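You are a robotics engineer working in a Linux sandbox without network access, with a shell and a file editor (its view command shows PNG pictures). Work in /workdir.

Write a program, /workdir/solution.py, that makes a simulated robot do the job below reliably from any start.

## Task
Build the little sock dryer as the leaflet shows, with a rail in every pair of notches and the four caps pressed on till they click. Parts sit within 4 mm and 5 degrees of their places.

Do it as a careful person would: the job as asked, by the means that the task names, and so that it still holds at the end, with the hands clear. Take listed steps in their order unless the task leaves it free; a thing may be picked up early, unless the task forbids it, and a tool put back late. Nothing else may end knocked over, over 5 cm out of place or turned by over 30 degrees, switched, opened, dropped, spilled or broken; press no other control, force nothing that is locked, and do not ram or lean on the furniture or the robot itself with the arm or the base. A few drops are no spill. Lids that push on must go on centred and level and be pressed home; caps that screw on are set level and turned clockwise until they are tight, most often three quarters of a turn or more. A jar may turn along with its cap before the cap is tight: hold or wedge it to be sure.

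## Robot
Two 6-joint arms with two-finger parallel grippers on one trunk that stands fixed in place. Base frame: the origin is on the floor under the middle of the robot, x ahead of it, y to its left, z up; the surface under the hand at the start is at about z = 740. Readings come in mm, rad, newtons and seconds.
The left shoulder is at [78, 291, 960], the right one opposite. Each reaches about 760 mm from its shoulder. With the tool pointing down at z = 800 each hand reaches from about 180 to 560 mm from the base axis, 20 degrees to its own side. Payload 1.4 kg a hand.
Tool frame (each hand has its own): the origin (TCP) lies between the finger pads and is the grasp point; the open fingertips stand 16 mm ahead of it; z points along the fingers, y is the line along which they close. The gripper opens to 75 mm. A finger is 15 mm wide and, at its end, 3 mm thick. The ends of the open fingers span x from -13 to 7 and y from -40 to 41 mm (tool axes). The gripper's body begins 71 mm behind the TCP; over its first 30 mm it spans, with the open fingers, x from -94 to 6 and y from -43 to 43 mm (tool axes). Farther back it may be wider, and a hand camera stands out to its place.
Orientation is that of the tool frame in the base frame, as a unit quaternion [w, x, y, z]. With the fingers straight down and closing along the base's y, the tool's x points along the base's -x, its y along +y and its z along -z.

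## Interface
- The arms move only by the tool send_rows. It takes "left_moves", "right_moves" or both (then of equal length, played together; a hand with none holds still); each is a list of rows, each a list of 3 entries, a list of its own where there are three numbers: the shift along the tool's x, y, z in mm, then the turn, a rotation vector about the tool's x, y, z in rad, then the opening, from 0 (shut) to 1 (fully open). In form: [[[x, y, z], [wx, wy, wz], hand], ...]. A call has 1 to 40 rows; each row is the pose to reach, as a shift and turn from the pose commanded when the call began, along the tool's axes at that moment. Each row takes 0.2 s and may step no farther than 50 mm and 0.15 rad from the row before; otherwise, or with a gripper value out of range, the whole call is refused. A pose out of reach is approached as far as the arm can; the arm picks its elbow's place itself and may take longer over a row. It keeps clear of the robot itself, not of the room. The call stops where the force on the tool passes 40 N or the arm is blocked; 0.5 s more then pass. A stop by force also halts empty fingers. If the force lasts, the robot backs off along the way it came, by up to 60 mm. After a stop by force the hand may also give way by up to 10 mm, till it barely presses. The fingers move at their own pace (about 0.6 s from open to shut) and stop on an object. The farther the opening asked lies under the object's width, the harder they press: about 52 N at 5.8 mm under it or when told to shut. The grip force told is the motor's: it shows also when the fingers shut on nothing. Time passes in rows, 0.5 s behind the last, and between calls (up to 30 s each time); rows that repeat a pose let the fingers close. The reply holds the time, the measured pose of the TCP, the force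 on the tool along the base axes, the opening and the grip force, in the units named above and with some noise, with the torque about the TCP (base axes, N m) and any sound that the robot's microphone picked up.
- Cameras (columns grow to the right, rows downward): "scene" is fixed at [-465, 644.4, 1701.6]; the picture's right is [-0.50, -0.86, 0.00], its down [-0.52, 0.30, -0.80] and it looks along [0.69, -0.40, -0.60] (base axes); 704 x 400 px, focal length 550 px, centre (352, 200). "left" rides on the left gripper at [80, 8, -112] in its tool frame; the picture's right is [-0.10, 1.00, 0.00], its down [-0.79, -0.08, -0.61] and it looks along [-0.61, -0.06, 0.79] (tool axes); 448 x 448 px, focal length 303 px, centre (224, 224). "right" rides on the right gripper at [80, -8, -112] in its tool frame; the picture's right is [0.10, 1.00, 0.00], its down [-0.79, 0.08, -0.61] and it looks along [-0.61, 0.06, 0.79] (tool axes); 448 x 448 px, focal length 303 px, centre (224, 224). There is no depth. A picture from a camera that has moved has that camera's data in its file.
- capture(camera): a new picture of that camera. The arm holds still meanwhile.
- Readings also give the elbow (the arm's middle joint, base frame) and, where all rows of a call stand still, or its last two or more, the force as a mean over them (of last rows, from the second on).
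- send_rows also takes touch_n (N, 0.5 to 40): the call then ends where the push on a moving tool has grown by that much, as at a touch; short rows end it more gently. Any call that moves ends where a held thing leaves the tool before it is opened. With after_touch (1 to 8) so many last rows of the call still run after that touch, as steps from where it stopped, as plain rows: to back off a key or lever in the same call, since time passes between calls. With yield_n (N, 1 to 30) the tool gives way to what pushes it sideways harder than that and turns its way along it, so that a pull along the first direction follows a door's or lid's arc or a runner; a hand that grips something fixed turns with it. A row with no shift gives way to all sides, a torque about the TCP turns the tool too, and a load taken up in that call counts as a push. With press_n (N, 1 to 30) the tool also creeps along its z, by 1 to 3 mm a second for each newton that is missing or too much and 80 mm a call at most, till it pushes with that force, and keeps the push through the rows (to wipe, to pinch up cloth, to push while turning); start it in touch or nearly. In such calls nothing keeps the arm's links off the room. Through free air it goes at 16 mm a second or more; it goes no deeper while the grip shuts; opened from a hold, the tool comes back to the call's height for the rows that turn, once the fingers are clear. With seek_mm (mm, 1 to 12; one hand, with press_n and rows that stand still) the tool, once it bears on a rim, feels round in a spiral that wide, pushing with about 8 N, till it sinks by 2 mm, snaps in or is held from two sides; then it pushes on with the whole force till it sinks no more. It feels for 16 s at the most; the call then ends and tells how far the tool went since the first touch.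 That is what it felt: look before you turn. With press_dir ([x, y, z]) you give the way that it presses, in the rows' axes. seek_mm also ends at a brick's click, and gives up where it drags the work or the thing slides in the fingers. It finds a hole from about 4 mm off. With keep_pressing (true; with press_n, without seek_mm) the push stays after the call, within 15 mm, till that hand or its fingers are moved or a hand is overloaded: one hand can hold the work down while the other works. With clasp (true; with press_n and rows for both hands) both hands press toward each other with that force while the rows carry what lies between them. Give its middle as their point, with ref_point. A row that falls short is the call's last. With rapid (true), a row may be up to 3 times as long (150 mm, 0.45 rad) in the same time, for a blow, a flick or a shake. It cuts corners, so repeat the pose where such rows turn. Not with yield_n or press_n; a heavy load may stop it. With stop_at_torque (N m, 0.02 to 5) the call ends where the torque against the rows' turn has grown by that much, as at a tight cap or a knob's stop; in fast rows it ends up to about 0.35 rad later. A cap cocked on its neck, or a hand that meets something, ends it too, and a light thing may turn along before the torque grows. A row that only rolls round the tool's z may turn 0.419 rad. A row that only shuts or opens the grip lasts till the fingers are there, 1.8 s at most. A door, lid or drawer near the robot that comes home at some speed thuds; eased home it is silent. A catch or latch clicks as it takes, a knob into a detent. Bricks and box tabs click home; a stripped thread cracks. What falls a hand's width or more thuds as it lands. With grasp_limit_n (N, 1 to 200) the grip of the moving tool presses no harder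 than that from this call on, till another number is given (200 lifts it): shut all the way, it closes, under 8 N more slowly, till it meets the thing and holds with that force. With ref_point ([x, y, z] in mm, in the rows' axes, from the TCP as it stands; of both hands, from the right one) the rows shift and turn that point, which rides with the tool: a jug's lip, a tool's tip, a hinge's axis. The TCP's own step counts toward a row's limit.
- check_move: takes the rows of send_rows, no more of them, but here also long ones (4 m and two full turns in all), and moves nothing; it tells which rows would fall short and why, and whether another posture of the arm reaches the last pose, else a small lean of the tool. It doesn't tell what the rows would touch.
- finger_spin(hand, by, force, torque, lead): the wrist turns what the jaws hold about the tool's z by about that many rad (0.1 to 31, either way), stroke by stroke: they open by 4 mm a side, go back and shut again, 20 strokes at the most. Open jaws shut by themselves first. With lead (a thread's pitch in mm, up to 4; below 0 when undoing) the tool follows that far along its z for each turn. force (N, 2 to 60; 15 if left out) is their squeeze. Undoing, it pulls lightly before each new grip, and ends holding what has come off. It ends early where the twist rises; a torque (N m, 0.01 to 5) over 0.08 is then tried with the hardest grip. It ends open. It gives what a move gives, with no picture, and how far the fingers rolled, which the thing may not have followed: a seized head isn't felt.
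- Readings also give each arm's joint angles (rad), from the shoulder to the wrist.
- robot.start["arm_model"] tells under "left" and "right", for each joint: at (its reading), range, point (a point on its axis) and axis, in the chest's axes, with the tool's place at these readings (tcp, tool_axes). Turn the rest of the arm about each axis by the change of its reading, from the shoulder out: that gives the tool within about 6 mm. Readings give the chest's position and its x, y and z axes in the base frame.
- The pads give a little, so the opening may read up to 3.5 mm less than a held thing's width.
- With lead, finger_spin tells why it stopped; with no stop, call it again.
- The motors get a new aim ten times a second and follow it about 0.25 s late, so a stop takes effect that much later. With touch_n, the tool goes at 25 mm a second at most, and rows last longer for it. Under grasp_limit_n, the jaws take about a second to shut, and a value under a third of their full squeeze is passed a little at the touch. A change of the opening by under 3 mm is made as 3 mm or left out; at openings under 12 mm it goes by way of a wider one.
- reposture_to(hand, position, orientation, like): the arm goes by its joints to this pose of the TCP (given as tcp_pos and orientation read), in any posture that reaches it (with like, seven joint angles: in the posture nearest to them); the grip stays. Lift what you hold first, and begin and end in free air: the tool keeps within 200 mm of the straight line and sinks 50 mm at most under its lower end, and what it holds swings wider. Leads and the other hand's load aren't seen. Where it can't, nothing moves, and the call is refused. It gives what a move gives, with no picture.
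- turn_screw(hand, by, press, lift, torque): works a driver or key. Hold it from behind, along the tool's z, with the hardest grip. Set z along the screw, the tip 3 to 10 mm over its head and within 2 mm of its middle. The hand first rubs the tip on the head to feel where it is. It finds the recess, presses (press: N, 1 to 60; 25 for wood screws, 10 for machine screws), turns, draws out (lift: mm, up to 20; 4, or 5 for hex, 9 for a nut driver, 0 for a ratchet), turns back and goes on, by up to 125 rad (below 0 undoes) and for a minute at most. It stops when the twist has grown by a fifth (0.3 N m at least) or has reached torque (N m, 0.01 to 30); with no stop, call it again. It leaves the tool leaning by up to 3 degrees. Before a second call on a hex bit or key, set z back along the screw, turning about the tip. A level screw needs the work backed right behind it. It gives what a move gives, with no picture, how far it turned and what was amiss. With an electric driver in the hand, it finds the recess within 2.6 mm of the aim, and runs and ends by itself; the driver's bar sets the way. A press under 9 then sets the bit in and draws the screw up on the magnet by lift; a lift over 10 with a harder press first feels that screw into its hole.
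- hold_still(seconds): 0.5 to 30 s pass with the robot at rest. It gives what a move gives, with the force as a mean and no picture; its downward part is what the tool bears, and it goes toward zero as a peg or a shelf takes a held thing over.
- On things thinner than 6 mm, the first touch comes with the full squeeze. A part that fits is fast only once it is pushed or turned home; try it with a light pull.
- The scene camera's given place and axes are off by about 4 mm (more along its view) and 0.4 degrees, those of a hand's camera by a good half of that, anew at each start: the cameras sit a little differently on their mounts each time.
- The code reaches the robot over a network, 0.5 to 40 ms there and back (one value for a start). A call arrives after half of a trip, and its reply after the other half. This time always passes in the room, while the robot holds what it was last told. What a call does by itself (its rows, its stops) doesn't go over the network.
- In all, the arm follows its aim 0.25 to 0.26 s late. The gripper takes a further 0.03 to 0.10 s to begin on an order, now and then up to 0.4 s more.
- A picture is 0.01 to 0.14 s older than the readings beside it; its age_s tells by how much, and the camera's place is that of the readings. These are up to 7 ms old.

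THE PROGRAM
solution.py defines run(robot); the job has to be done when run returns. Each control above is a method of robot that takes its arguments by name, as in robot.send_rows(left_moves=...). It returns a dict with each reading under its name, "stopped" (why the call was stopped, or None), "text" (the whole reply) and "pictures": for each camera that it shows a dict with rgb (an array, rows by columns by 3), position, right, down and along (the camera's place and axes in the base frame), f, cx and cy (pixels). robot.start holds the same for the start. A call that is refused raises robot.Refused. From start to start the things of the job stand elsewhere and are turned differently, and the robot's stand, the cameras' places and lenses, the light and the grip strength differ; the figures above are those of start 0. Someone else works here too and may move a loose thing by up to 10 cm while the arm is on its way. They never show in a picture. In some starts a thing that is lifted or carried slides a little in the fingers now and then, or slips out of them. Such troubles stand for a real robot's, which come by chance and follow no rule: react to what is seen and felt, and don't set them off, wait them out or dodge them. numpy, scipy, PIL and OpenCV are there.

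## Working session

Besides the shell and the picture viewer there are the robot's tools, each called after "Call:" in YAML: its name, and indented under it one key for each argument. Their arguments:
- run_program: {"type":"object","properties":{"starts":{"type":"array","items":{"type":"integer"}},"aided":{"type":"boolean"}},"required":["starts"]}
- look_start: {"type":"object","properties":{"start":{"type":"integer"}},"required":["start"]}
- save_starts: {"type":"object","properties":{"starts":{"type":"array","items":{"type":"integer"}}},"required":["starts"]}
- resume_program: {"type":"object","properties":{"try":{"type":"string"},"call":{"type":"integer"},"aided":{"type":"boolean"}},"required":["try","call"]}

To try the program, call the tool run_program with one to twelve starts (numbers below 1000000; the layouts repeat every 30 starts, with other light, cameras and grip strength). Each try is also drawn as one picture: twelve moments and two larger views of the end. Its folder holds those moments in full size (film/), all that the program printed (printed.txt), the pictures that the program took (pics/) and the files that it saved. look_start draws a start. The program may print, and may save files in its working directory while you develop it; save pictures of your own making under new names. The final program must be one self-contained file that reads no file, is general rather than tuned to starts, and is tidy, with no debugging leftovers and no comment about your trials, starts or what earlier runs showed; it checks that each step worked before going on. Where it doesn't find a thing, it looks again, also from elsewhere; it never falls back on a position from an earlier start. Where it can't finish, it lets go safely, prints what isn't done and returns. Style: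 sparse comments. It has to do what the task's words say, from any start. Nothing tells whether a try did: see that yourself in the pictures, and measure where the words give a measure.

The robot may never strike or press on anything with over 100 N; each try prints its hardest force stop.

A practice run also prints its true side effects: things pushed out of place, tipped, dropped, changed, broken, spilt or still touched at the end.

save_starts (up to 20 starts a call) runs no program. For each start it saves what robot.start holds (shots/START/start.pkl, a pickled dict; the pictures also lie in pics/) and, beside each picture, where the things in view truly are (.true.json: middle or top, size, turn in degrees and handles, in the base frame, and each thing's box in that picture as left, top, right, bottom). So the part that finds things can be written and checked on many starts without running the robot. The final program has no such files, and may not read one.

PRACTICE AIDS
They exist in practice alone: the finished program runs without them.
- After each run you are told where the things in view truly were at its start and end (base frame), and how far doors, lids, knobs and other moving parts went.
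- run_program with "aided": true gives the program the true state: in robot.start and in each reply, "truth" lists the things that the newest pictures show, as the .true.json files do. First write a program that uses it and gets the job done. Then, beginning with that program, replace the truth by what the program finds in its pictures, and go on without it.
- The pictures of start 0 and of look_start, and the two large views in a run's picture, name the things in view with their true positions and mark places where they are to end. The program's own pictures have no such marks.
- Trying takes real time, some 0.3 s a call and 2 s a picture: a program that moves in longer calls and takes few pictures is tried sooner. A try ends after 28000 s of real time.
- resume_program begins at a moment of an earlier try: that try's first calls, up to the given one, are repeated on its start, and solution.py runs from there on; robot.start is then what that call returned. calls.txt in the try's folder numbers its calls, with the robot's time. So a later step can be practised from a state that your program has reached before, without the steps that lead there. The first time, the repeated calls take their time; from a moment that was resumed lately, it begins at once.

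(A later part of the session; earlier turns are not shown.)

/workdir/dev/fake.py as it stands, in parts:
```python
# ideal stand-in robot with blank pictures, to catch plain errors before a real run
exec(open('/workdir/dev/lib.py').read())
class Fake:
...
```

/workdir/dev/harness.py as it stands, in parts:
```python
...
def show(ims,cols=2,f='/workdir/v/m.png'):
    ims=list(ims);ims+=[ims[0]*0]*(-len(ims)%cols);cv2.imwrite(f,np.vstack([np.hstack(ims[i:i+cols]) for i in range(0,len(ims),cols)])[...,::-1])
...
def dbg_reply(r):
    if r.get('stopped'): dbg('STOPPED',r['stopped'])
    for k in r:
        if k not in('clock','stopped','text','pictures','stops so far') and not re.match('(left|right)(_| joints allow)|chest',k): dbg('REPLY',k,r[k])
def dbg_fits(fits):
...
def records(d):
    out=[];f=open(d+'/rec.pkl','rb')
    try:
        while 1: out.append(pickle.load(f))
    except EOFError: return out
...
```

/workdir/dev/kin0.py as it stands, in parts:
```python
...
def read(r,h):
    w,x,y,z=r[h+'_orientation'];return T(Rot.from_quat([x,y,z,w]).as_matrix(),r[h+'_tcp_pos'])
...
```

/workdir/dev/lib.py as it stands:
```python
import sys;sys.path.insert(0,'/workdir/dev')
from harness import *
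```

```bash
cd /workdir; X="see|travel|watch" W=90 dev/lg 014 12 208 239; echo;  X="see|travel|watch" W=90 dev/lg 014 0 208 279 | grep -v -E "take|gap|CHECK"; cat dev/ov.py dev/mont.py
```

```text
[208] doubt 0.42 misfit [ -1.2 -0.5 147.7 -0.4 0.5]
[209] hover [ -0.1 2.2 136.4 0.3 0.4]
[211] settle 0.69 [ -0.5 -0.2 141.7 -0.1 0.5]
[212] lower 141.7 -> 127.7 F 0 [ -1. 1.3 127.7 0. 0.4] f [2.7 0.9 1.6]
[213] lower 127.7 -> 102.5 F 0 [ -0.3 1.1 102.5 0. 0.5] f [4.6 3.4 2.1]
[214] lower 102.5 -> 98.2 F 0 [ 6.5 -0.2 98.2 0.2 2.5] f [3.9 2.4 3.7]
[215] lower 98.2 -> 97.6 F 0 [ 7.7 -1.2 97.6 0.1 2.8] f [-1.4 0. 5.4]
[216] lower 97.6 -> 97.6 F 3 [ 4.4 -0.7 97.6 0.1 1.3] f [-4.8 -2.1 0.7]
[217] lower 97.6 -> 87.7 F 8 [-2.2 1.3 87.7 0.1 0.9] f [-4.2 -2.3 5.9]
[218] lower 87.7 -> 91.4 F 0 [-0.5 1.9 91.4 0.2 1.8] f [ 2.9 -0.5 7.3]
[219] lower 91.4 -> 70.6 F 3 [-6.5 2.3 70.6 -0. 2.7] f [-0.4 -0.5 -0.3]
[220] lower 70.6 -> 73.5 F 0 [-4.4 1.7 73.5 -0.1 1. ] f [ 0.4 -0.9 9. ]
[221] lower 73.5 -> 71.4 F 3 [-4.2 2.2 71.4 0. 0.4] f [-6.4 -2.5 3.7]
[222] lower 71.4 -> 71.2 F 2 [-4.1 0.6 71.2 -0.2 0.4] f [-1.2 -0.8 5.7]
[223] lower 71.2 -> 69.9 F 6 [-4.4 0.3 69.9 -0.2 0.5] f [-0.6 -0.9 11.5]
[224] lower 69.9 -> 67.5 F 10 [-6.1 -0.1 67.5 -0.3 0.9] f [-0.9 -2. 16.9]
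[225] lower 67.5 -> 67.0 F 9 [-5.7 0.1 67. -0.3 0.6] f [-1.8 -2.1 16.4]
[226] lower 67.0 -> 65.6 F 10 [-6.6 0.8 65.6 -0.2 0.9] f [-2. -1.6 16.1]
[227] pressed [ 0.4 -1.2 74.5 -0.9 3.6]
[231] examine 8.16 [ 2.5 -1.4 78. -1. 4.3]
[232] examine 11.39 [ 2.5 -1.4 78. -1. 4.3]
[235] examine 13.88 [ 2.5 -0.4 78.1 0.6 4.4]
[237] examine 15.99 [ 1.8 -2.5 77.5 0.7 4.5]
[239] examine 17.85 [ 1.8 -2.3 77.6 0.9 4.6]
[239] FORCED None
[239] CHECKPOINT wide clock 519 real 509 cpu 100
[239] MOVE right wi1 cost 6.1 w 12 tilt 48>47 at [-64.6 0. 20.5] to [348.5 191.9 862.8]

[213] doubt 0.90 misfit [ 0.6 -1.5 147.8 0.2 0.2]
[216] doubt 0.45 misfit [ 0.5 -1.2 147.2 0.4 0.4]
[217] hover [ 0.5 -1.2 138.1 0. 0.5]
[218] settle 0.43 [ -0.1 -0.3 140.5 0.3 0.1]
[219] lower 140.5 -> 128.2 F 0 [ 1.6 -0. 128.2 -0.4 0.4] f [ 6.6 -4.9 2.9]
[220] lower 128.2 -> 105.2 F 0 [ 0.7 -0.3 105.2 -0.2 0.2] f [ 5. -3.8 1.4]
[221] lower 105.2 -> 84.3 F 0 [-0.8 -0.9 84.3 -0. 0.1] f [ 4.8 -4. 1.6]
[222] lower 84.3 -> 63.0 F 0 [ 1.3 0.3 63. -0. 0.4] f [ 0.8 -1.2 1.2]
[223] lower 63.0 -> 41.0 F 0 [ 0.2 0.7 41. -0.2 0.2] f [ 0.2 -0.4 1.9]
[224] lower 41.0 -> 18.8 F 0 [ 0.2 0.1 18.8 -0.2 0.3] f [-0.1 0.5 1.1]
[225] lower 18.8 -> 0.4 F 0 [-0.1 1.3 0.4 0. 0.1] f [ 0. -0.6 2.5]
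[226] lower 0.4 -> 0.9 F 0 [0.2 2. 0.9 0. 0.3] f [ 0.7 -0.7 2. ]
[227] lower 0.9 -> -2.3 F 3 [ 1.4 2.2 -2.3 0.1 0.7] f [ 0.1 -0.2 6.9]
[228] pressed [0.6 0.5 0.2 0.3 0.8]
[232] examine 0.66 [-0. -0.5 1.9 0.4 2.1]
[233] examine 0.42 [ 0.4 -0.9 1.6 0.8 1.7]
[233] MOVE right wi1 cost 6.0 w 12 tilt 30>30 at [104.2 0. 22.7] to [321.7 172.6 863.6]
[244] doubt 0.83 misfit [ 1.9 0.3 143.8 -0.4 1.2]
[247] doubt 0.38 misfit [ 2.3 0.7 144.7 -0.5 1.3]
[248] hover [ -0.2 -3.3 138.6 0.1 0.5]
[250] settle 0.82 [ 0.4 -0.4 139.1 -0.1 0.3]
[251] lower 139.1 -> 127.3 F 0 [ 0.3 0.4 127.3 -0.2 0.1] f [2.9 4.9 2.6]
[252] lower 127.3 -> 104.6 F 0 [ 0.2 0.1 104.6 -0.1 0.2] f [2.6 4.1 0.8]
[253] lower 104.6 -> 97.8 F 0 [-7.8 2.2 97.8 0.2 2.7] f [2.5 1.4 4.8]
[254] lower 97.8 -> 96.2 F 0 [-9. 2. 96.2 0.3 3.1] f [ 0.4 -1.7 7.5]
[255] lower 96.2 -> 95.4 F 0 [-9.1 2. 95.4 0.3 3.1] f [-1.9 -3.1 6.4]
[256] lower 95.4 -> 97.4 F 3 [-3.8 1.1 97.4 0.1 1.4] f [-3.6 -4. 1.7]
[257] lower 97.4 -> 85.5 F 8 [ 3. -2.1 85.5 0.1 1.6] f [-1.5 -2.2 4.7]
[258] lower 85.5 -> 88.9 F 0 [-0.1 0.2 88.9 -0. 2.1] f [0.7 0.7 7.7]
[259] lower 88.9 -> 68.3 F 3 [ 6.7 1.3 68.3 -0.5 2.5] f [-2.4 -1.3 -0.7]
[260] lower 68.3 -> 70.1 F 0 [ 4.9 1.3 70.1 -0.4 1. ] f [0.9 0.3 9.9]
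[261] lower 70.1 -> 68.7 F 3 [ 4.8 1. 68.7 -0.4 0.7] f [-2.2 -3.7 3.8]
[262] lower 68.7 -> 65.0 F 8 [ 5.9 1. 65. -0.4 0.8] f [ 0.7 -0.6 15.1]
[263] lower 65.0 -> 65.0 F 6 [ 5.6 0.9 65. -0.4 0.8] f [ 0.4 -2. 12.9]
[264] lower 65.0 -> 62.0 F 10 [ 7.9 -0.1 62. -0.4 1.2] f [-0.5 -2.1 14.9]
[265] lower 62.0 -> 62.1 F 9 [ 7. -0.1 62.1 -0.3 0.9] f [ 0.4 -0.7 15.6]
[266] lower 62.1 -> 60.7 F 10 [ 7.9 -0.8 60.7 -0.3 0.9] f [ 0. -1.9 17.7]
[267] pressed [ 0.2 2.1 74.5 -0.5 5.2]
[271] examine 8.14 [-1.9 1.9 79.1 -0.6 5.8]
[272] examine 11.37 [-1.9 1.9 79.1 -0.6 5.9]
[275] examine 13.87 [-1.8 1.9 79.1 -0.6 5.9]
[277] examine 15.98 [-1.8 1.9 79.1 -0.6 5.8]
[279] examine 15.98 [-1.8 1.9 79.1 -0.6 5.8]
[279] FORCED None
[279] MOVE left ra5 cost 1.7 w 8 tilt 24>14 at [ 4.7 -1.2 4.3] to [432.8 54.4 915.3]
# ov.py RUN START cols scale n n n  [CROP env]
import sys,glob,os;sys.path.insert(0,'/workdir/dev')
from mont import mont
d='/workdir/runs/%03d_start%s'%(int(sys.argv[1]),sys.argv[2]);fs=[]
for n in sys.argv[5:]:
    a,b=(map(int,n.split('-')) if '-' in n else (int(n),int(n)));fs+=[f for f in sorted(glob.glob(d+'/o*.jpg')) if a<=int(os.path.basename(f)[1:5])<=b]
mont(fs,'/workdir/v/m.png',int(sys.argv[3]),float(sys.argv[4]),tuple(map(int,os.environ['CROP'].split(','))) if 'CROP' in os.environ else None)
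import sys,glob,os
from PIL import Image, ImageDraw
def mont(files,out,cols=4,sc=1,crop=None):
    ims=[Image.open(f).convert('RGB') for f in files]
    if crop: ims=[i.crop(crop) for i in ims]
    ims=[i.resize((int(i.width*sc),int(i.height*sc)),Image.LANCZOS) for i in ims]
    w=max(i.width for i in ims);h=max(i.height for i in ims)
    M=Image.new('RGB',(w*min(cols,len(ims)),h*((len(ims)+cols-1)//cols)))
    for k,(i,f) in enumerate(zip(ims,files)):
        ImageDraw.Draw(i).text((3,3),os.path.basename(f)[:-4],fill=(255,0,0));M.paste(i,(w*(k%cols),h*(k//cols)))
    M.save(out)
if __name__=='__main__':
    run=glob.glob('/workdir/runs/%03d_*'%int(sys.argv[1]))
    run=[r for r in run if len(run)==1 or r.endswith('start'+os.environ.get('S',''))][0]
    cols=int(sys.argv[2]);sc=float(sys.argv[3])
    fs=[]
    for n in sys.argv[4:]:
        if '-' in n:
            a,b=map(int,n.split('-'));fs+=[f for f in sorted(glob.glob(run+'/pics/*.png')) if a<=int(os.path.basename(f).split('_')[0])<=b]
        else: fs+=sorted(glob.glob(run+'/pics/%03d_*.png'%int(n)))
    crop=tuple(map(int,os.environ['CROP'].split(','))) if 'CROP' in os.environ else None
    mont(fs,'/workdir/v/m.png',cols,sc,crop)
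```

```bash
cd /workdir; ls runs/014_start15/pics | sed -n 1,60p | tr '\n' ' '; cat > dev/zm.py <<'E'
# zm.py RUN START part-index-name scale half n n n : crops of raw pictures around a part (needs o-overlay no), uses checkpoints? simple: pixel coords
import sys,glob,pickle,os,cv2,numpy as np
exec(open('/workdir/dev/lib.py').read())
d='/workdir/runs/%03d_start%s'%(int(sys.argv[1]),sys.argv[2]);R={r[0]:r for r in records(d) if r[1]=='capture'}
sc=float(sys.argv[3]);half=int(sys.argv[4]);ims=[]
for a in sys.argv[5:]:
    n,*xy=map(int,a.split(','));x,y=xy or (224,224)
    im=np.asarray(list(R[n][3]['pictures'].values())[0]['rgb']);im=np.pad(im,((half,half),(half,half),(0,0)))[y:y+2*half,x:x+2*half]
    im=cv2.resize(im,None,fx=sc,fy=sc,interpolation=cv2.INTER_CUBIC);cv2.putText(im,str(n),(3,14),0,.5,(255,0,0));ims.append(im)
show(ims,int(os.environ.get('C',3)))
E
python dev/zm.py 14 15 1 224 150 159 161 174 207 212
```

```text
000_left.json 000_left.png 000_right.json 000_right.png 000_scene.json 000_scene.png 010_left.json 010_left.png 013_left.json 013_left.png 015_left.json 015_left.png 017_left.json 017_left.png 021_right.json 021_right.png 024_right.json 024_right.png 026_right.json 026_right.png 028_right.json 028_right.png 035_left.json 035_left.png 052_left.json 052_left.png 055_left.json 055_left.png 059_right.json 059_right.png 070_right.json 070_right.png 073_left.json 073_left.png 087_left.json 087_left.png 092_right.json 092_right.png 093_left.json 093_left.png 095_right.json 095_right.png 105_right.json 105_right.png 107_left.json 107_left.png 114_left.json 114_left.png 119_right.json 119_right.png 120_left.json 120_left.png 123_right.json 123_right.png 128_right.json 128_right.png 136_right.json 136_right.png 139_left.json 139_left.png 
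```

View /workdir/v/m.png

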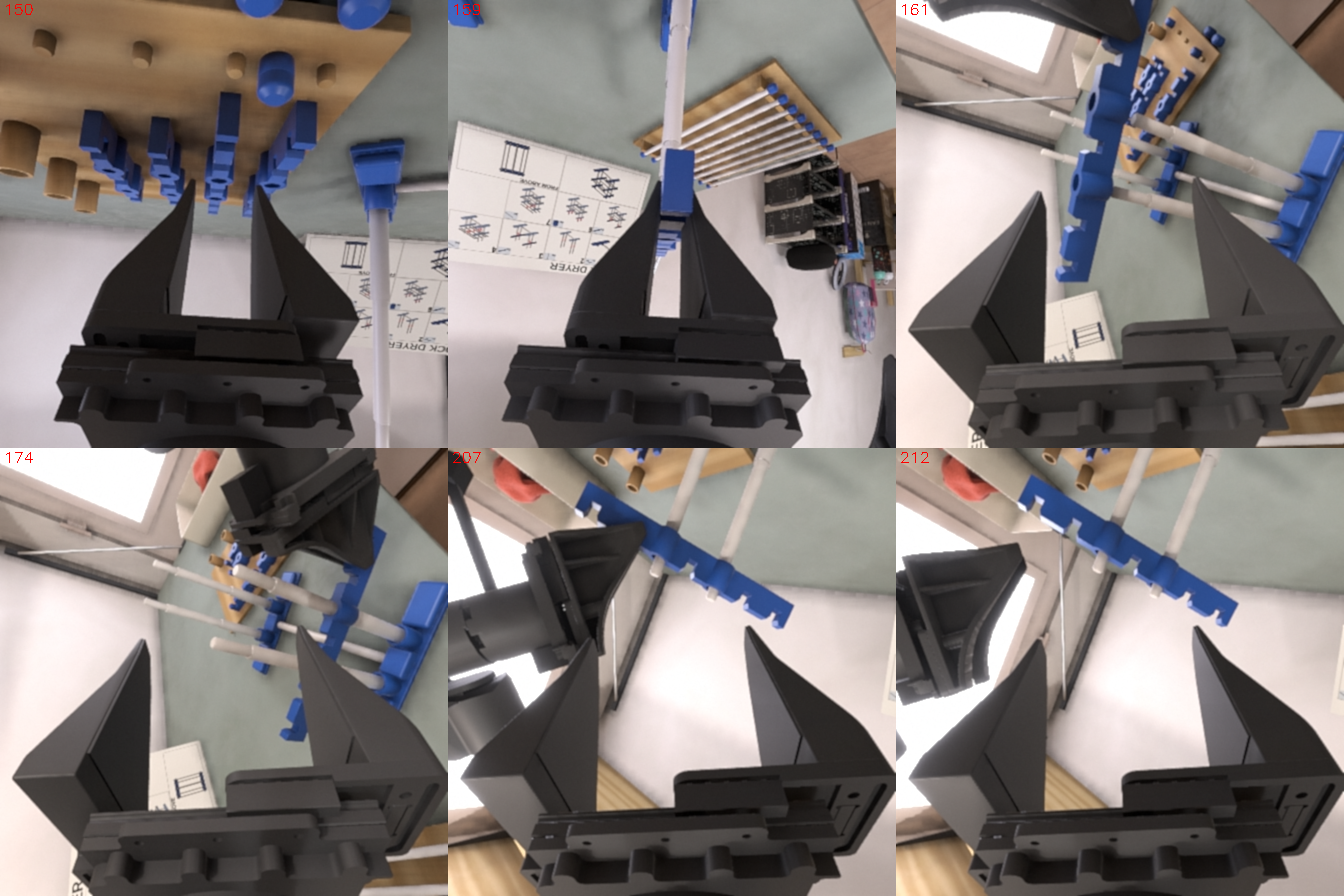

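```bash
cd /workdir; C=3 python dev/zm.py 14 15 4.5 48 161,205,150 174,290,140 207,215,90 212,215,90 189,224,160 191,224,120
```

```text
(no output)
```

View /workdir/v/m.png

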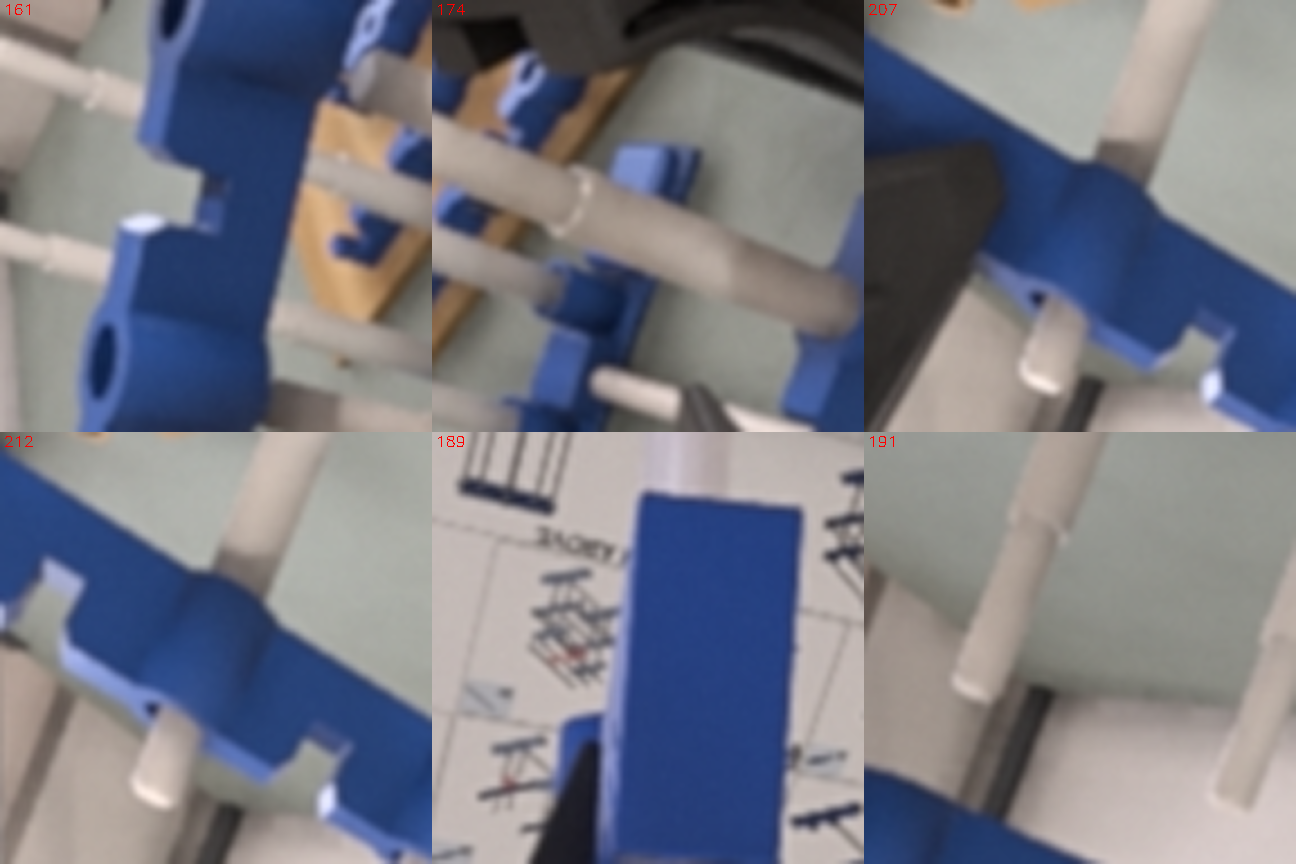

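```bash
cd /workdir; grep -E "see" runs/013_start8/log.txt | tail -8 | cut -c1-150; grep -E "see" runs/013_start17/log.txt | tail -6 | cut -c1-150; python - <<'E'
exec(open('/workdir/dev/lib.py').read())
for s in (8,17):
    print(s,[r[0] for r in records('/workdir/runs/013_start%d'%s) if r[1]=='capture'])
E
```

```text
[49] see r bo0:0.55/382 wi1:0.89/132 na1:0.96/110 ca2:0.47/102 ca3:0.92/70
[49] see r bo0:0.86/492 wi1:0.97/204 na1:0.53/40 ca1:0.71/69 ca2:0.55/114 ca3:0.47/129
[51] see r ba0:0.96/298 bo0:0.95/158 tr0:0.38/170 wi1:1.00/50 ra3:0.80/31 ra4:0.95/46 ra5:0.97/65 ra6:0.99/83 ra7:0.80/215 ca2:0.72/99
[53] see r ba0:0.95/119 bo0:0.74/315 wi1:0.83/124 na1:0.84/41 ca1:0.80/52 ca2:0.59/83
[55] see r bo0:0.93/121 ca2:0.51/124
[55] see r ba0:0.97/305 bo0:0.94/158 tr0:0.39/167 wi1:1.00/50 ra4:0.96/46 ra5:0.97/65 ra6:0.99/83 ra7:0.80/215 ca2:0.72/99 ca3:0.85/106
[55] see r ba0:0.97/119 bo0:0.75/315 wi1:0.81/124 na1:0.84/41 ca1:0.84/52 ca2:0.58/83 ca3:0.36/120
[55] see r bo0:0.95/121 ca2:0.50/124 ca3:0.60/114
[26] see r ba0:0.95/153 bo0:0.98/249 wi0:0.92/407 wi1:0.85/247 na0:0.97/229
[28] see r ba0:0.73/343 bo0:0.94/378 wi0:0.95/508 wi1:0.92/642 na0:0.89/204
[30] see r bo0:0.99/384 wi0:0.83/361 wi1:0.78/397 na0:0.45/56
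[30] see r ba0:0.96/150 bo0:0.97/249 wi0:0.92/407 wi1:0.84/240 na0:0.96/229 na1:0.99/388
[30] see r ba0:0.73/342 bo0:0.92/378 wi0:0.95/508 wi1:0.92/642 na0:0.89/200 na1:0.85/353
[30] see r bo0:0.99/384 wi0:0.84/361 wi1:0.79/397 na0:0.42/56 na1:1.00/446
8 [8, 10, 12, 14, 17, 19, 21, 23, 26, 28, 30, 32, 34, 36, 39, 41, 43, 45, 47, 49, 51, 53, 55]
17 [8, 10, 12, 14, 17, 19, 21, 23, 26, 28, 30]
```

```bash
cd /workdir; python dev/zm.py 13 8 0.7 224 19 21 23 26 28 30 32 34 ; cp v/m.png v/a.png; C=4 python dev/zm.py 13 8 0.7 224 19 21 23 26 28 30 32 34;  cp v/m.png v/a.png; C=4 python dev/zm.py 13 17 0.7 224 21 26 28 30; python -c "
import cv2,numpy as np
cv2.imwrite('/workdir/v/m.png',np.vstack([cv2.imread('/workdir/v/a.png'),cv2.imread('/workdir/v/m.png')]))"
```

```text
(no output)
```

View /workdir/v/m.png

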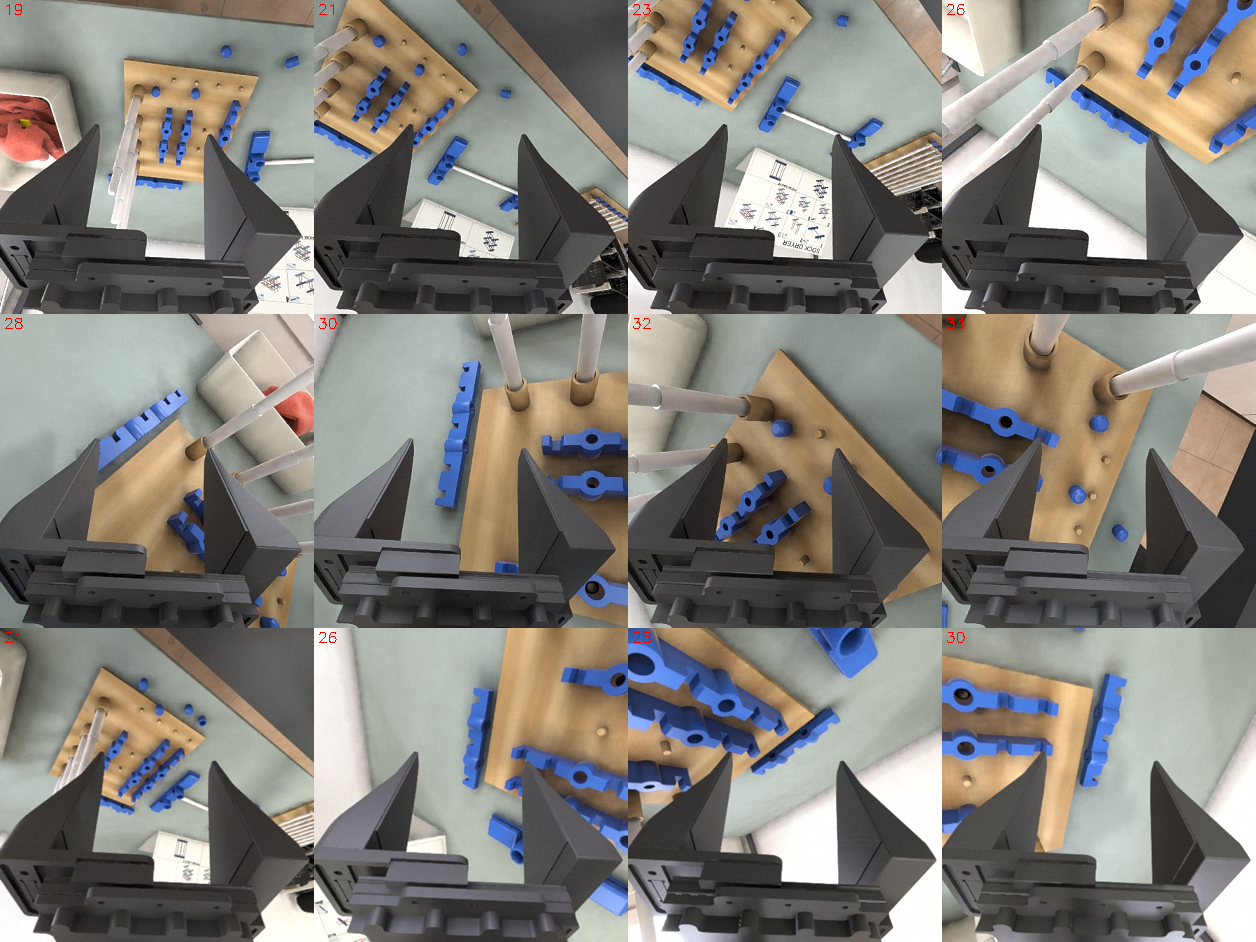

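```bash
cd /workdir; C=3 python dev/zm.py 13 17 5 42 26,243,160 30,232,145 28,240,160;  cp v/m.png v/a.png; C=3 python dev/zm.py 13 8 5 42 26,240,165 28,190,160 30,210,170; python -c "
import cv2,numpy as np
m=np.vstack([cv2.imread('/workdir/v/a.png'),cv2.imread('/workdir/v/m.png')])
cv2.imwrite('/workdir/v/m.png',(255*(m/255.)**0.6).astype('uint8'))"
```

```text
(no output)
```

View /workdir/v/m.png

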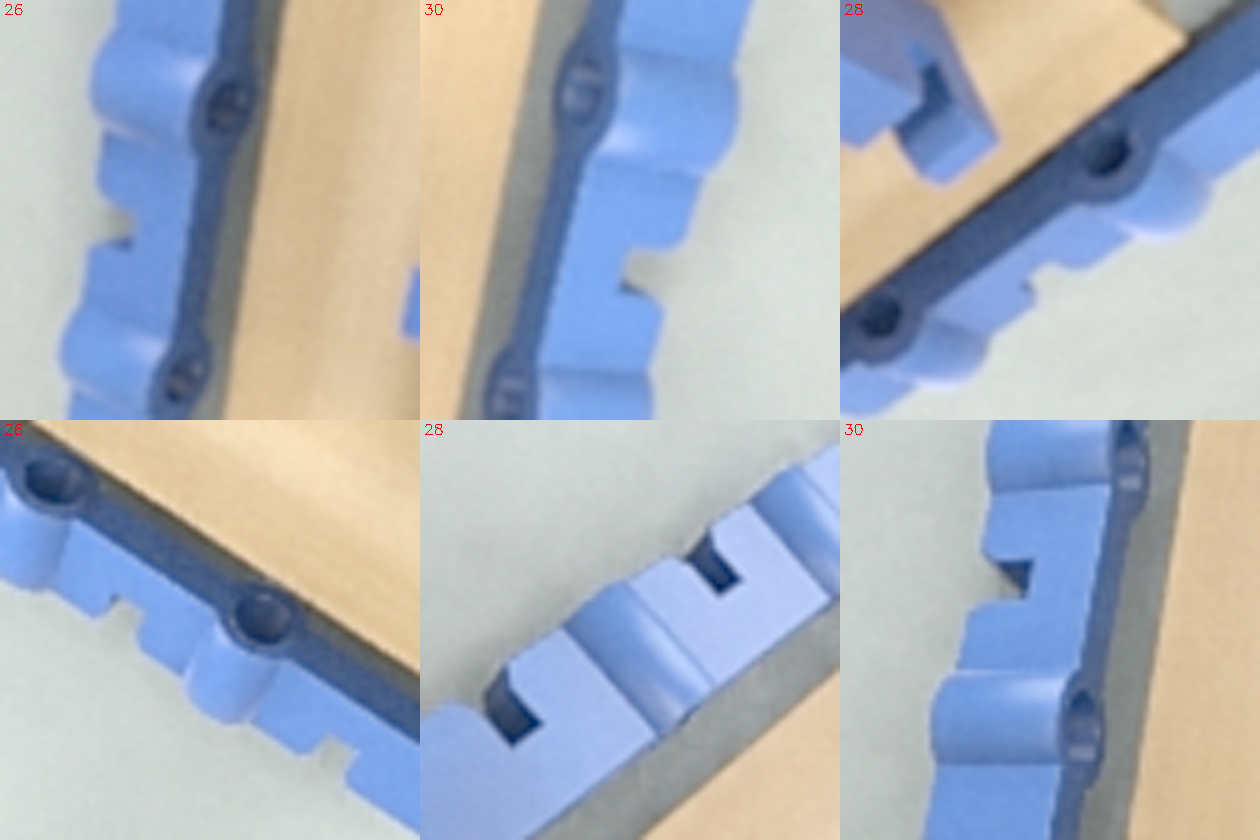

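```bash
cd /workdir; X="see|travel|watch|CHECK|gap" W=84 dev/lg 014 15 389 601 | sed 's/ f \[.*//' | awk '{printf "%s | ",$0} NR%2==0{print ""}'
```

```text
[394] take at [ 0.1 0.3 -0.6 -0.1 0.2 0.1] | [400] doubt 0.83 misfit [ 2.1 0.6 45.3 0.1 1.4] | 
[402] doubt 0.42 misfit [ 2. 0.6 44.9 0.1 1.5] | [403] hover [-0.1 -0.4 39.2 0.2 0.3] | 
[403] settle 0.70 [-0.1 -0.4 39.2 0.2 0.3] | [404] lower 39.2 -> 26.5 F 0 [-0.5 -0.5 26.5 0.2 0.2] | 
[405] lower 26.5 -> 5.3 F 0 [-1.6 -0.4 5.3 0.1 0.4] | [406] lower 5.3 -> 0.8 F 0 [-2.8 -0.4 0.8 -0. 1.2] | 
[407] lower 0.8 -> 0.4 F 0 [-2.8 -0.2 0.4 0. 0.9] | [408] lower 0.4 -> -0.6 F 3 [-1.5 -1.9 -0.6 0.2 0.7] | 
[409] lower -0.6 -> -2.6 F 8 [-0.6 0. -2.6 0.1 0.3] | [410] pressed [-0.2 1.3 0.6 -0.7 1.2] | 
[414] examine 0.83 [-0.3 -0.2 0.8 -0. 2.2] | [415] examine 0.42 [ 0.9 -0.1 1.1 -0.1 2.1] | 
[415] MOVE right na0 cost 4.8 w 12 tilt 30>30 at [60.2 0. 22.7] to [518. -91.5 962.7 | [421] take at [-1.4 0.6 -0.6 -0.2 0.4 -0. ] | 
[425] doubt 0.93 misfit [ 1.9 -0.1 59.1 -0.4 0.7] | [427] doubt 0.46 misfit [ 2.2 -0.1 59.4 -0.4 0.6] | 
[428] hover [ 1.5 -0.3 38.3 -0.2 0.7] | [429] settle 0.48 [ 0.1 0.3 40.2 0.2 0.4] | 
[430] lower 40.2 -> 27.0 F 0 [ 0. 0.8 27. 0.1 0.2] | [431] lower 27.0 -> 4.9 F 0 [-0.4 -0.1 4.9 0.1 0. ] | 
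[432] lower 4.9 -> 0.3 F 0 [-1.8 0.6 0.3 0.1 0.5] | [433] lower 0.3 -> -0.2 F 0 [-2.6 1.1 -0.2 0. 0.7] | 
[434] lower -0.2 -> -0.9 F 3 [-2.1 0.9 -0.9 0. 0.5] | [435] lower -0.9 -> -2.2 F 8 [ 0.1 0.5 -2.2 -0.2 0.2] | 
[436] pressed [-0.6 0.8 -0.4 0.1 0.6] | [440] examine 1.00 [-0.5 0.1 -0.2 -0. 0.4] | 
[441] examine 0.43 [-0.5 0.1 -0.3 -0. 0.5] | [449] guess cap 0.97/271 [ 380.5 -409.9 760.4] [0. 0. 1.] yaw 107 | 
[449] guess cap 0.98/271 [ 380.5 -410. 760.4] [0. 0. 1.] yaw 107 | [449] guess cap 0.97/269 [ 380.5 -409.9 760.4] [0. 0. 1.] yaw -26 | 
[449] guess cap 0.33/91 [ 380. -407.5 757. ] [-1. -0. 0.] yaw 118 | [449] guess cap 0.96/266 [ 380.5 -409.9 757.7] [-0. 0. -1.] yaw 108 | 
[455] guess cap 0.00/0 [ 330.5 -275.8 749.3] [0. 0. 1.] yaw -105 | [455] guess cap 0.32/87 [ 322.2 -253.7 763.6] [-0.4 -0. 0.9] yaw -104 | 
[455] guess cap 0.00/0 [ 330.5 -275.8 749.3] [0. 0. 1.] yaw -105 | [455] guess cap 0.34/84 [ 323.5 -249.8 759.7] [-0.3 0. 1. ] yaw -104 | 
[455] guess cap 0.98/277 [ 320.5 -350.6 749.2] [0. 0. 1.] yaw -93 | [455] guess cap 0.36/106 [ 319.4 -349.3 747.8] [-1. 0. -0.] yaw -82 | 
[455] guess cap 0.73/204 [ 319.9 -350.6 746.2] [-0.2 0. -1. ] yaw -179 | [461] guess cap 0.96/266 [ 326.9 -238.8 749.1] [ 0. -0. 1.] yaw -19 | 
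[461] guess cap 0.96/267 [ 326.9 -238.8 749.1] [ 0. -0. 1.] yaw -19 | [461] guess cap 0.97/269 [ 326.9 -238.8 749.1] [-0. -0. 1.] yaw 103 | 
[461] guess cap 0.44/127 [ 326.3 -239.6 750.1] [-1. 0. 0.2] yaw 62 | [461] guess cap 0.95/265 [ 326.9 -238.8 746.5] [ 0. -0. -1.] yaw 98 | 
[467] guess cap 0.99/289 [ 365.8 -257.2 760.1] [ 0. -0. 1.] yaw 61 | [467] guess cap 0.99/289 [ 365.9 -257.2 760.1] [ 0. -0. 1.] yaw 62 | 
[467] guess cap 0.78/182 [ 366.3 -257.3 759.8] [0.1 0.1 1. ] yaw -37 | [467] guess cap 0.40/67 [ 366.1 -260.1 751.7] [-1. -0. -0.2] yaw -68 | 
[467] guess cap 0.96/279 [ 366. -257.3 757.3] [-0. -0. -1.] yaw -170 | [467] MOVE left ca3 cost 6.1 w 17 tilt 41>40 at [ 2.2 8.1 17.1] to [383.7 133.6 987. | 
[475] take at [-0.4 1.4 -2. 0.3 0.4 -0.1] | [480] doubt 1.30 misfit [-1.3 -0.6 27. -0. 0.5] | 
[483] doubt 0.55 misfit [-1.1 0.3 27. -0. 0.8] | [484] hover [ 1. -2.3 14. 0. 0.2] | 
[487] settle 0.44 [-0.3 -0.2 13.3 -0. 0.2] | [488] lower 13.3 -> 2.8 F 0 [-1. -1.4 2.8 0. 0.4] | 
[489] lower 2.8 -> 2.1 F 0 [-6.1 -4.3 2.1 0. 2.2] | [490] lower 2.1 -> 1.5 F 3 [-3.7 -3.5 1.5 0. 1.5] | 
[491] lower 1.5 -> 0.4 F 8 [-3.1 -2.8 0.4 0. 1.2] | [492] REPLY heard snap | 
[492] lower 0.4 -> -1.9 F 14 [-2.5 -0.8 -1.9 0. 0.6] | [493] lower -1.9 -> -0.5 F 13 [-1.2 -0.5 -0.5 -0. 1.5] | 
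[494] lower -0.5 -> -8.0 F 23 [-1.6 0.7 -8. -0. 1. ] | [495] pressed [ 2. 3.8 -7.8 0. 0.6] | 
[499] examine 1.43 [-0.5 0.1 1.8 0. 1.9] | [500] examine 0.58 [0.4 3.4 2.6 0. 1.8] | 
[500] FORCED [0.4 3.4 2.6 0. 1.8] | [500] MOVE right ca0 cost 9.0 w 17 tilt 40>40 at [ 4.2 7.2 17.1] to [541.1 -76. 989. | 
[506] take at [ 0.1 1.2 -0.6 -0.1 -0.1 0.2] | [512] doubt 1.35 misfit [-2.7 -1.2 19.3 -0. 0.2] | 
[515] doubt 1.35 misfit [-2.7 -1.2 19.3 -0. 0.2] | [517] doubt 1.35 misfit [-2.7 -1.2 19.3 -0. 0.2] | 
[519] doubt 0.64 misfit [-1.6 0.9 20.2 -0. 0.7] | [520] hover [ 0.3 -1. 11.4 -0. 0.4] | 
[525] settle 0.81 [ 0.2 -0.7 14.8 0. 0.3] | [526] lower 14.8 -> 3.1 F 0 [ 1.2 -0.4 3.1 -0. 0.1] | 
[527] lower 3.1 -> 0.6 F 0 [ 0.1 -4.4 0.6 -0. 1.7] | [528] lower 0.6 -> -0.6 F 0 [-0.2 -4.6 -0.6 0. 1.6] | 
[529] lower -0.6 -> -0.6 F 3 [ 0.1 -3.7 -0.6 0. 1.3] | [530] lower -0.6 -> -2.4 F 8 [ 0.8 -2.3 -2.4 0. 0.8] | 
[531] lower -2.4 -> -1.5 F 6 [ 0.3 -5.1 -1.5 0. 1.5] | [532] lower -1.5 -> -4.3 F 13 [ 0.6 -2.6 -4.3 0. 0.7] | 
[533] REPLY heard snap | [533] lower -4.3 -> -4.2 F 12 [ 0.3 -3.3 -4.2 0. 1.1] | 
[534] STOPPED stopped in row 10 (right hand): the arm was blocked; the commanded pos | [534] REPLY stopped in row 10 (right hand) the arm was blocked; the commanded pose i | 
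[535] pressed [ 1.4 -0.4 -2.7 -0. 2. ] | [540] examine 1.49 [-0.5 -0.5 -1.1 -0. 2.5] | 
[541] examine 0.63 [ 1.1 2.5 -0.2 -0. 2. ] | [541] MOVE right ca1 cost 7.2 w 17 tilt 30>30 at [-1.9 6.9 18.4] to [340.7 99.1 989. | 
[548] take at [ 2.5 -0.5 -0.2 -0.6 -0.4 -0.1] | [554] doubt 1.24 misfit [-0.8 -5. 22.2 -0. 0.2] | 
[556] doubt 1.24 misfit [-0.8 -5.3 22.1 -0. 0.2] | [558] doubt 0.54 misfit [-0.8 -5.5 22.1 -0. 0.2] | 
[559] hover [ 1.5 -2.7 14.6 -0. 0.6] | [560] settle 0.96 [ 0.2 -0.8 13.6 0. 0.4] | 
[561] lower 13.6 -> 1.5 F 0 [0. 0.2 1.5 0. 0.2] | [562] lower 1.5 -> 0.2 F 0 [ 1.6 -4.3 0.2 0. 2. ] | 
[563] lower 0.2 -> -0.9 F 3 [ 0.7 -1.4 -0.9 0. 0.6] | [564] lower -0.9 -> -1.5 F 8 [ 1.8 -5.2 -1.5 0. 1.5] | 
[565] REPLY heard snap | [565] lower -1.5 -> -4.5 F 14 [ 0.6 -1.8 -4.5 0. 0.6] | 
[566] lower -4.5 -> -4.3 F 13 [ 1.1 -3.2 -4.3 0. 1.2] | [567] lower -4.3 -> -12.6 F 23 [ -0.2 -0.1 -12.6 0. 0.3] | 
[568] pressed [ -0.6 2.9 -12.6 0. 0.2] | [572] examine 1.34 [-0.1 0.8 -1. 0. 1.8] | 
[573] examine 0.58 [-0.7 2.7 -0.2 0. 1.5] | [573] MOVE right ca2 cost 11.2 w 17 tilt 30>30 at [ 4.2 7.3 19.6] to [ 495.8 -108.2  | 
[579] take at [ 1.7 0.8 0.3 0.1 -0.2 -0.4] | [584] doubt 1.92 misfit [ 0.4 -1.1 25.4 -0. 0.2] | 
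[586] doubt 0.76 misfit [ 1.2 0.3 26.5 -0. 0.4] | [587] hover [-0.9 0.1 11.7 -0. 0.2] | 
[588] settle 0.78 [-0. -0.4 12. -0. 0.4] | [589] lower 12.0 -> 0.9 F 0 [-0.4 -0.4 0.9 -0. 0.3] | 
[590] lower 0.9 -> 0.9 F 0 [-1.1 -3.8 0.9 -0. 1.9] | [591] lower 0.9 -> -0.2 F 3 [-0.8 -1.1 -0.2 -0. 0.9] | 
[592] lower -0.2 -> -1.5 F 8 [-0.2 -0.3 -1.5 -0. 0.5] | [593] REPLY heard snap | 
[593] lower -1.5 -> -3.6 F 14 [-0.9 -3. -3.6 -0. 0.9] | [594] lower -3.6 -> -2.9 F 13 [-0.8 -2.1 -2.9 -0. 1.3] | 
[595] lower -2.9 -> -9.9 F 23 [-0.3 0.5 -9.9 -0. 0.7] | [596] pressed [ 2. 2.4 -9.9 -0. 0.5] | 
[600] examine 1.45 [-0.5 -0.6 -2.2 -0. 1.7] | [601] examine 0.57 [ 1.1 2.3 -0.6 -0. 1.4] | 
[601] MOVE left ra0 cost 2.1 w 8 tilt 28>28 at [4.7 1.2 4.3] to [485.8 49.3 979.8] | 
```

```bash
cd /workdir; X="see|travel|watch|CHECK|gap" W=84 dev/lg 014 15 601 700 | sed 's/ f \[.*//' | awk '{printf "%s | ",$0} NR%2==0{print ""}'; echo; X="^.[0-9]*. [^s]" W=250 dev/lg 014 15 686 700 | grep see
```

```text
[601] examine 0.57 [ 1.1 2.3 -0.6 -0. 1.4] | [601] MOVE left ra0 cost 2.1 w 8 tilt 28>28 at [4.7 1.2 4.3] to [485.8 49.3 979.8] | 
[612] take at [ 0.5 0.5 2.8 -0.6 -0.7 -0.4] | [618] doubt 2.11 misfit [-3.3 3.4 23. -0.3 0.9] | 
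[621] doubt 0.82 misfit [-3.3 3.7 26. -0.4 1.1] | [623] doubt 0.58 misfit [-3.6 3.9 25.7 -0.4 0.9] | 
[624] hover [ 0.7 -7.1 17. 0.7 0.4] | [628] settle 1.12 [-0.4 0. 14.5 -0.1 0.1] | 
[629] lower 14.5 -> 4.5 F 0 [-3.4 -1.3 4.5 -0.1 0.4] | [630] lower 4.5 -> 2.9 F 0 [-1.7 -3.1 2.9 0.1 1. ] | 
[631] lower 2.9 -> 1.7 F 0 [-1.5 -2.6 1.7 0.1 0.9] | [632] lower 1.7 -> 1.5 F 3 [-1.9 -1.3 1.5 -0.1 0.9] | 
[633] lower 1.5 -> 1.0 F 5 [-1.7 -1. 1. -0.2 0.8] | [634] pressed [-2. 0.4 1.5 -0.1 0.1] | 
[638] examine 1.36 [-2.4 0.5 2. 0.1 0.4] | [639] examine 0.68 [-2.1 0.4 1.1 0.1 0.3] | 
[639] MOVE left ra1 cost 2.0 w 8 tilt 28>28 at [4.7 1.2 4.3] to [439.9 13.1 980. ] | [648] take at [ 0.7 0.2 3. -1. -0.7 -0.7] | 
[654] doubt 2.05 misfit [-0.8 0.3 24. -0.5 1.1] | [655] doubt 0.64 misfit [-2.3 0.3 24.1 -0.5 0.7] | 
[656] hover [-0.9 0.1 14.2 -0. 0.1] | [658] settle 0.75 [ 0.2 0.3 16.2 -0.1 0.1] | 
[659] lower 16.2 -> 1.9 F 0 [-0.5 -0.3 1.9 0. 0. ] | [660] lower 1.9 -> 1.4 F 0 [ 0.2 -1. 1.4 -0.1 0.5] | 
[661] lower 1.4 -> -0.1 F 3 [ 0. 0.3 -0.1 -0.2 0.4] | [662] lower -0.1 -> 0.1 F 2 [-0. 0. 0.1 -0.2 0.4] | 
[663] lower 0.1 -> -0.5 F 5 [ 0.1 -0. -0.5 -0.2 0.4] | [664] pressed [-0.5 -1.4 1.8 0.1 0.9] | 
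[668] examine 1.37 [-0.3 0.1 2.4 0.2 0.5] | [669] examine 0.71 [-0.1 0.2 3.8 0.2 0.7] | 
[669] FORCED [-0.1 0.2 3.8 0.2 0.7] | [669] MOVE left ra2 cost 1.8 w 8 tilt 28>24 at [ 4.7 -0. 4.5] to [391.9 -24. 980.1] | 
[678] take at [-0.3 0.1 1.9 -0.3 -0.3 -1. ] | [684] doubt 2.21 misfit [-0.9 -0.2 24.8 -0.2 0.8] | 
[686] doubt 0.67 misfit [-0.9 -0.5 26.7 -0.4 0.2] | [687] hover [-1.5 -0.6 15.6 0.2 0.2] | 
[688] settle 0.94 [-0.5 0. 15.4 0. 0. ] | [689] lower 15.4 -> 4.1 F 0 [-0.6 -0.8 4.1 0.2 0.2] | 
[690] lower 4.1 -> 2.1 F 0 [-1.1 -1.1 2.1 0.1 0.7] | [691] lower 2.1 -> 1.4 F 0 [-1.3 -0.8 1.4 -0. 0.6] | 
[692] lower 1.4 -> 0.9 F 3 [-1.3 -0. 0.9 -0.2 0.5] | [693] lower 0.9 -> 0.4 F 5 [-1.1 0.4 0.4 -0.1 0.5] | 
[694] pressed [-0.7 -0.6 0.5 -0.4 0.4] | [698] examine 1.36 [-1.2 -0.8 0.4 -0.1 0.3] | 
[699] examine 0.53 [-0.9 -0.9 0.6 -0.2 0. ] | 
[686] see r ba0:0.84/464 tr0:0.41/166 up0:0.88/142 up1:0.35/64 up2:0.94/172 up3:0.48/105 wi0:0.75/218 wi1:0.28/178 na0:0.67/77 na1:0.75/149 ra0:0.35/136 ra1:0.85/322 ra2:0.66/391 ra3:0.42/400 ra4:0.29/430 ra5:0.20/318 ra6:0.25/175 ra7:0.20/210 ca2:0.
[694] see r ba0:0.87/469 tr0:0.34/162 up0:0.84/143 up1:0.27/64 up2:0.94/173 up3:0.45/102 wi0:0.77/217 wi1:0.15/166 na0:0.76/65 na1:0.62/124 ra0:0.65/121 ra1:0.87/267 ra2:0.62/341 ra3:0.50/398 ra4:0.41/432 ra5:0.18/314 ra6:0.28/180 ra7:0.20/182 ca0:0.
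[698] see l ba0:0.80/458 bo0:0.82/570 up1:0.35/207 up3:0.51/160 wi1:0.05/227 na0:0.89/189 ra0:0.72/249 ra1:0.81/315 ra2:0.87/371 ra3:0.70/330 ra4:0.16/353 ra5:0.23/120 ra6:0.07/355 ra7:0.05/296 ca0:0.84/42
[699] see r ba0:0.89/468 tr0:0.34/166 up0:0.88/141 up1:0.28/64 up2:0.97/173 up3:0.27/102 wi0:0.72/218 wi1:0.11/163 na0:0.77/65 na1:0.70/126 ra0:0.32/148 ra1:0.92/323 ra2:0.68/387 ra3:0.54/400 ra4:0.38/432 ra5:0.20/317 ra6:0.29/180 ra7:0.21/182 ca0:0.
```

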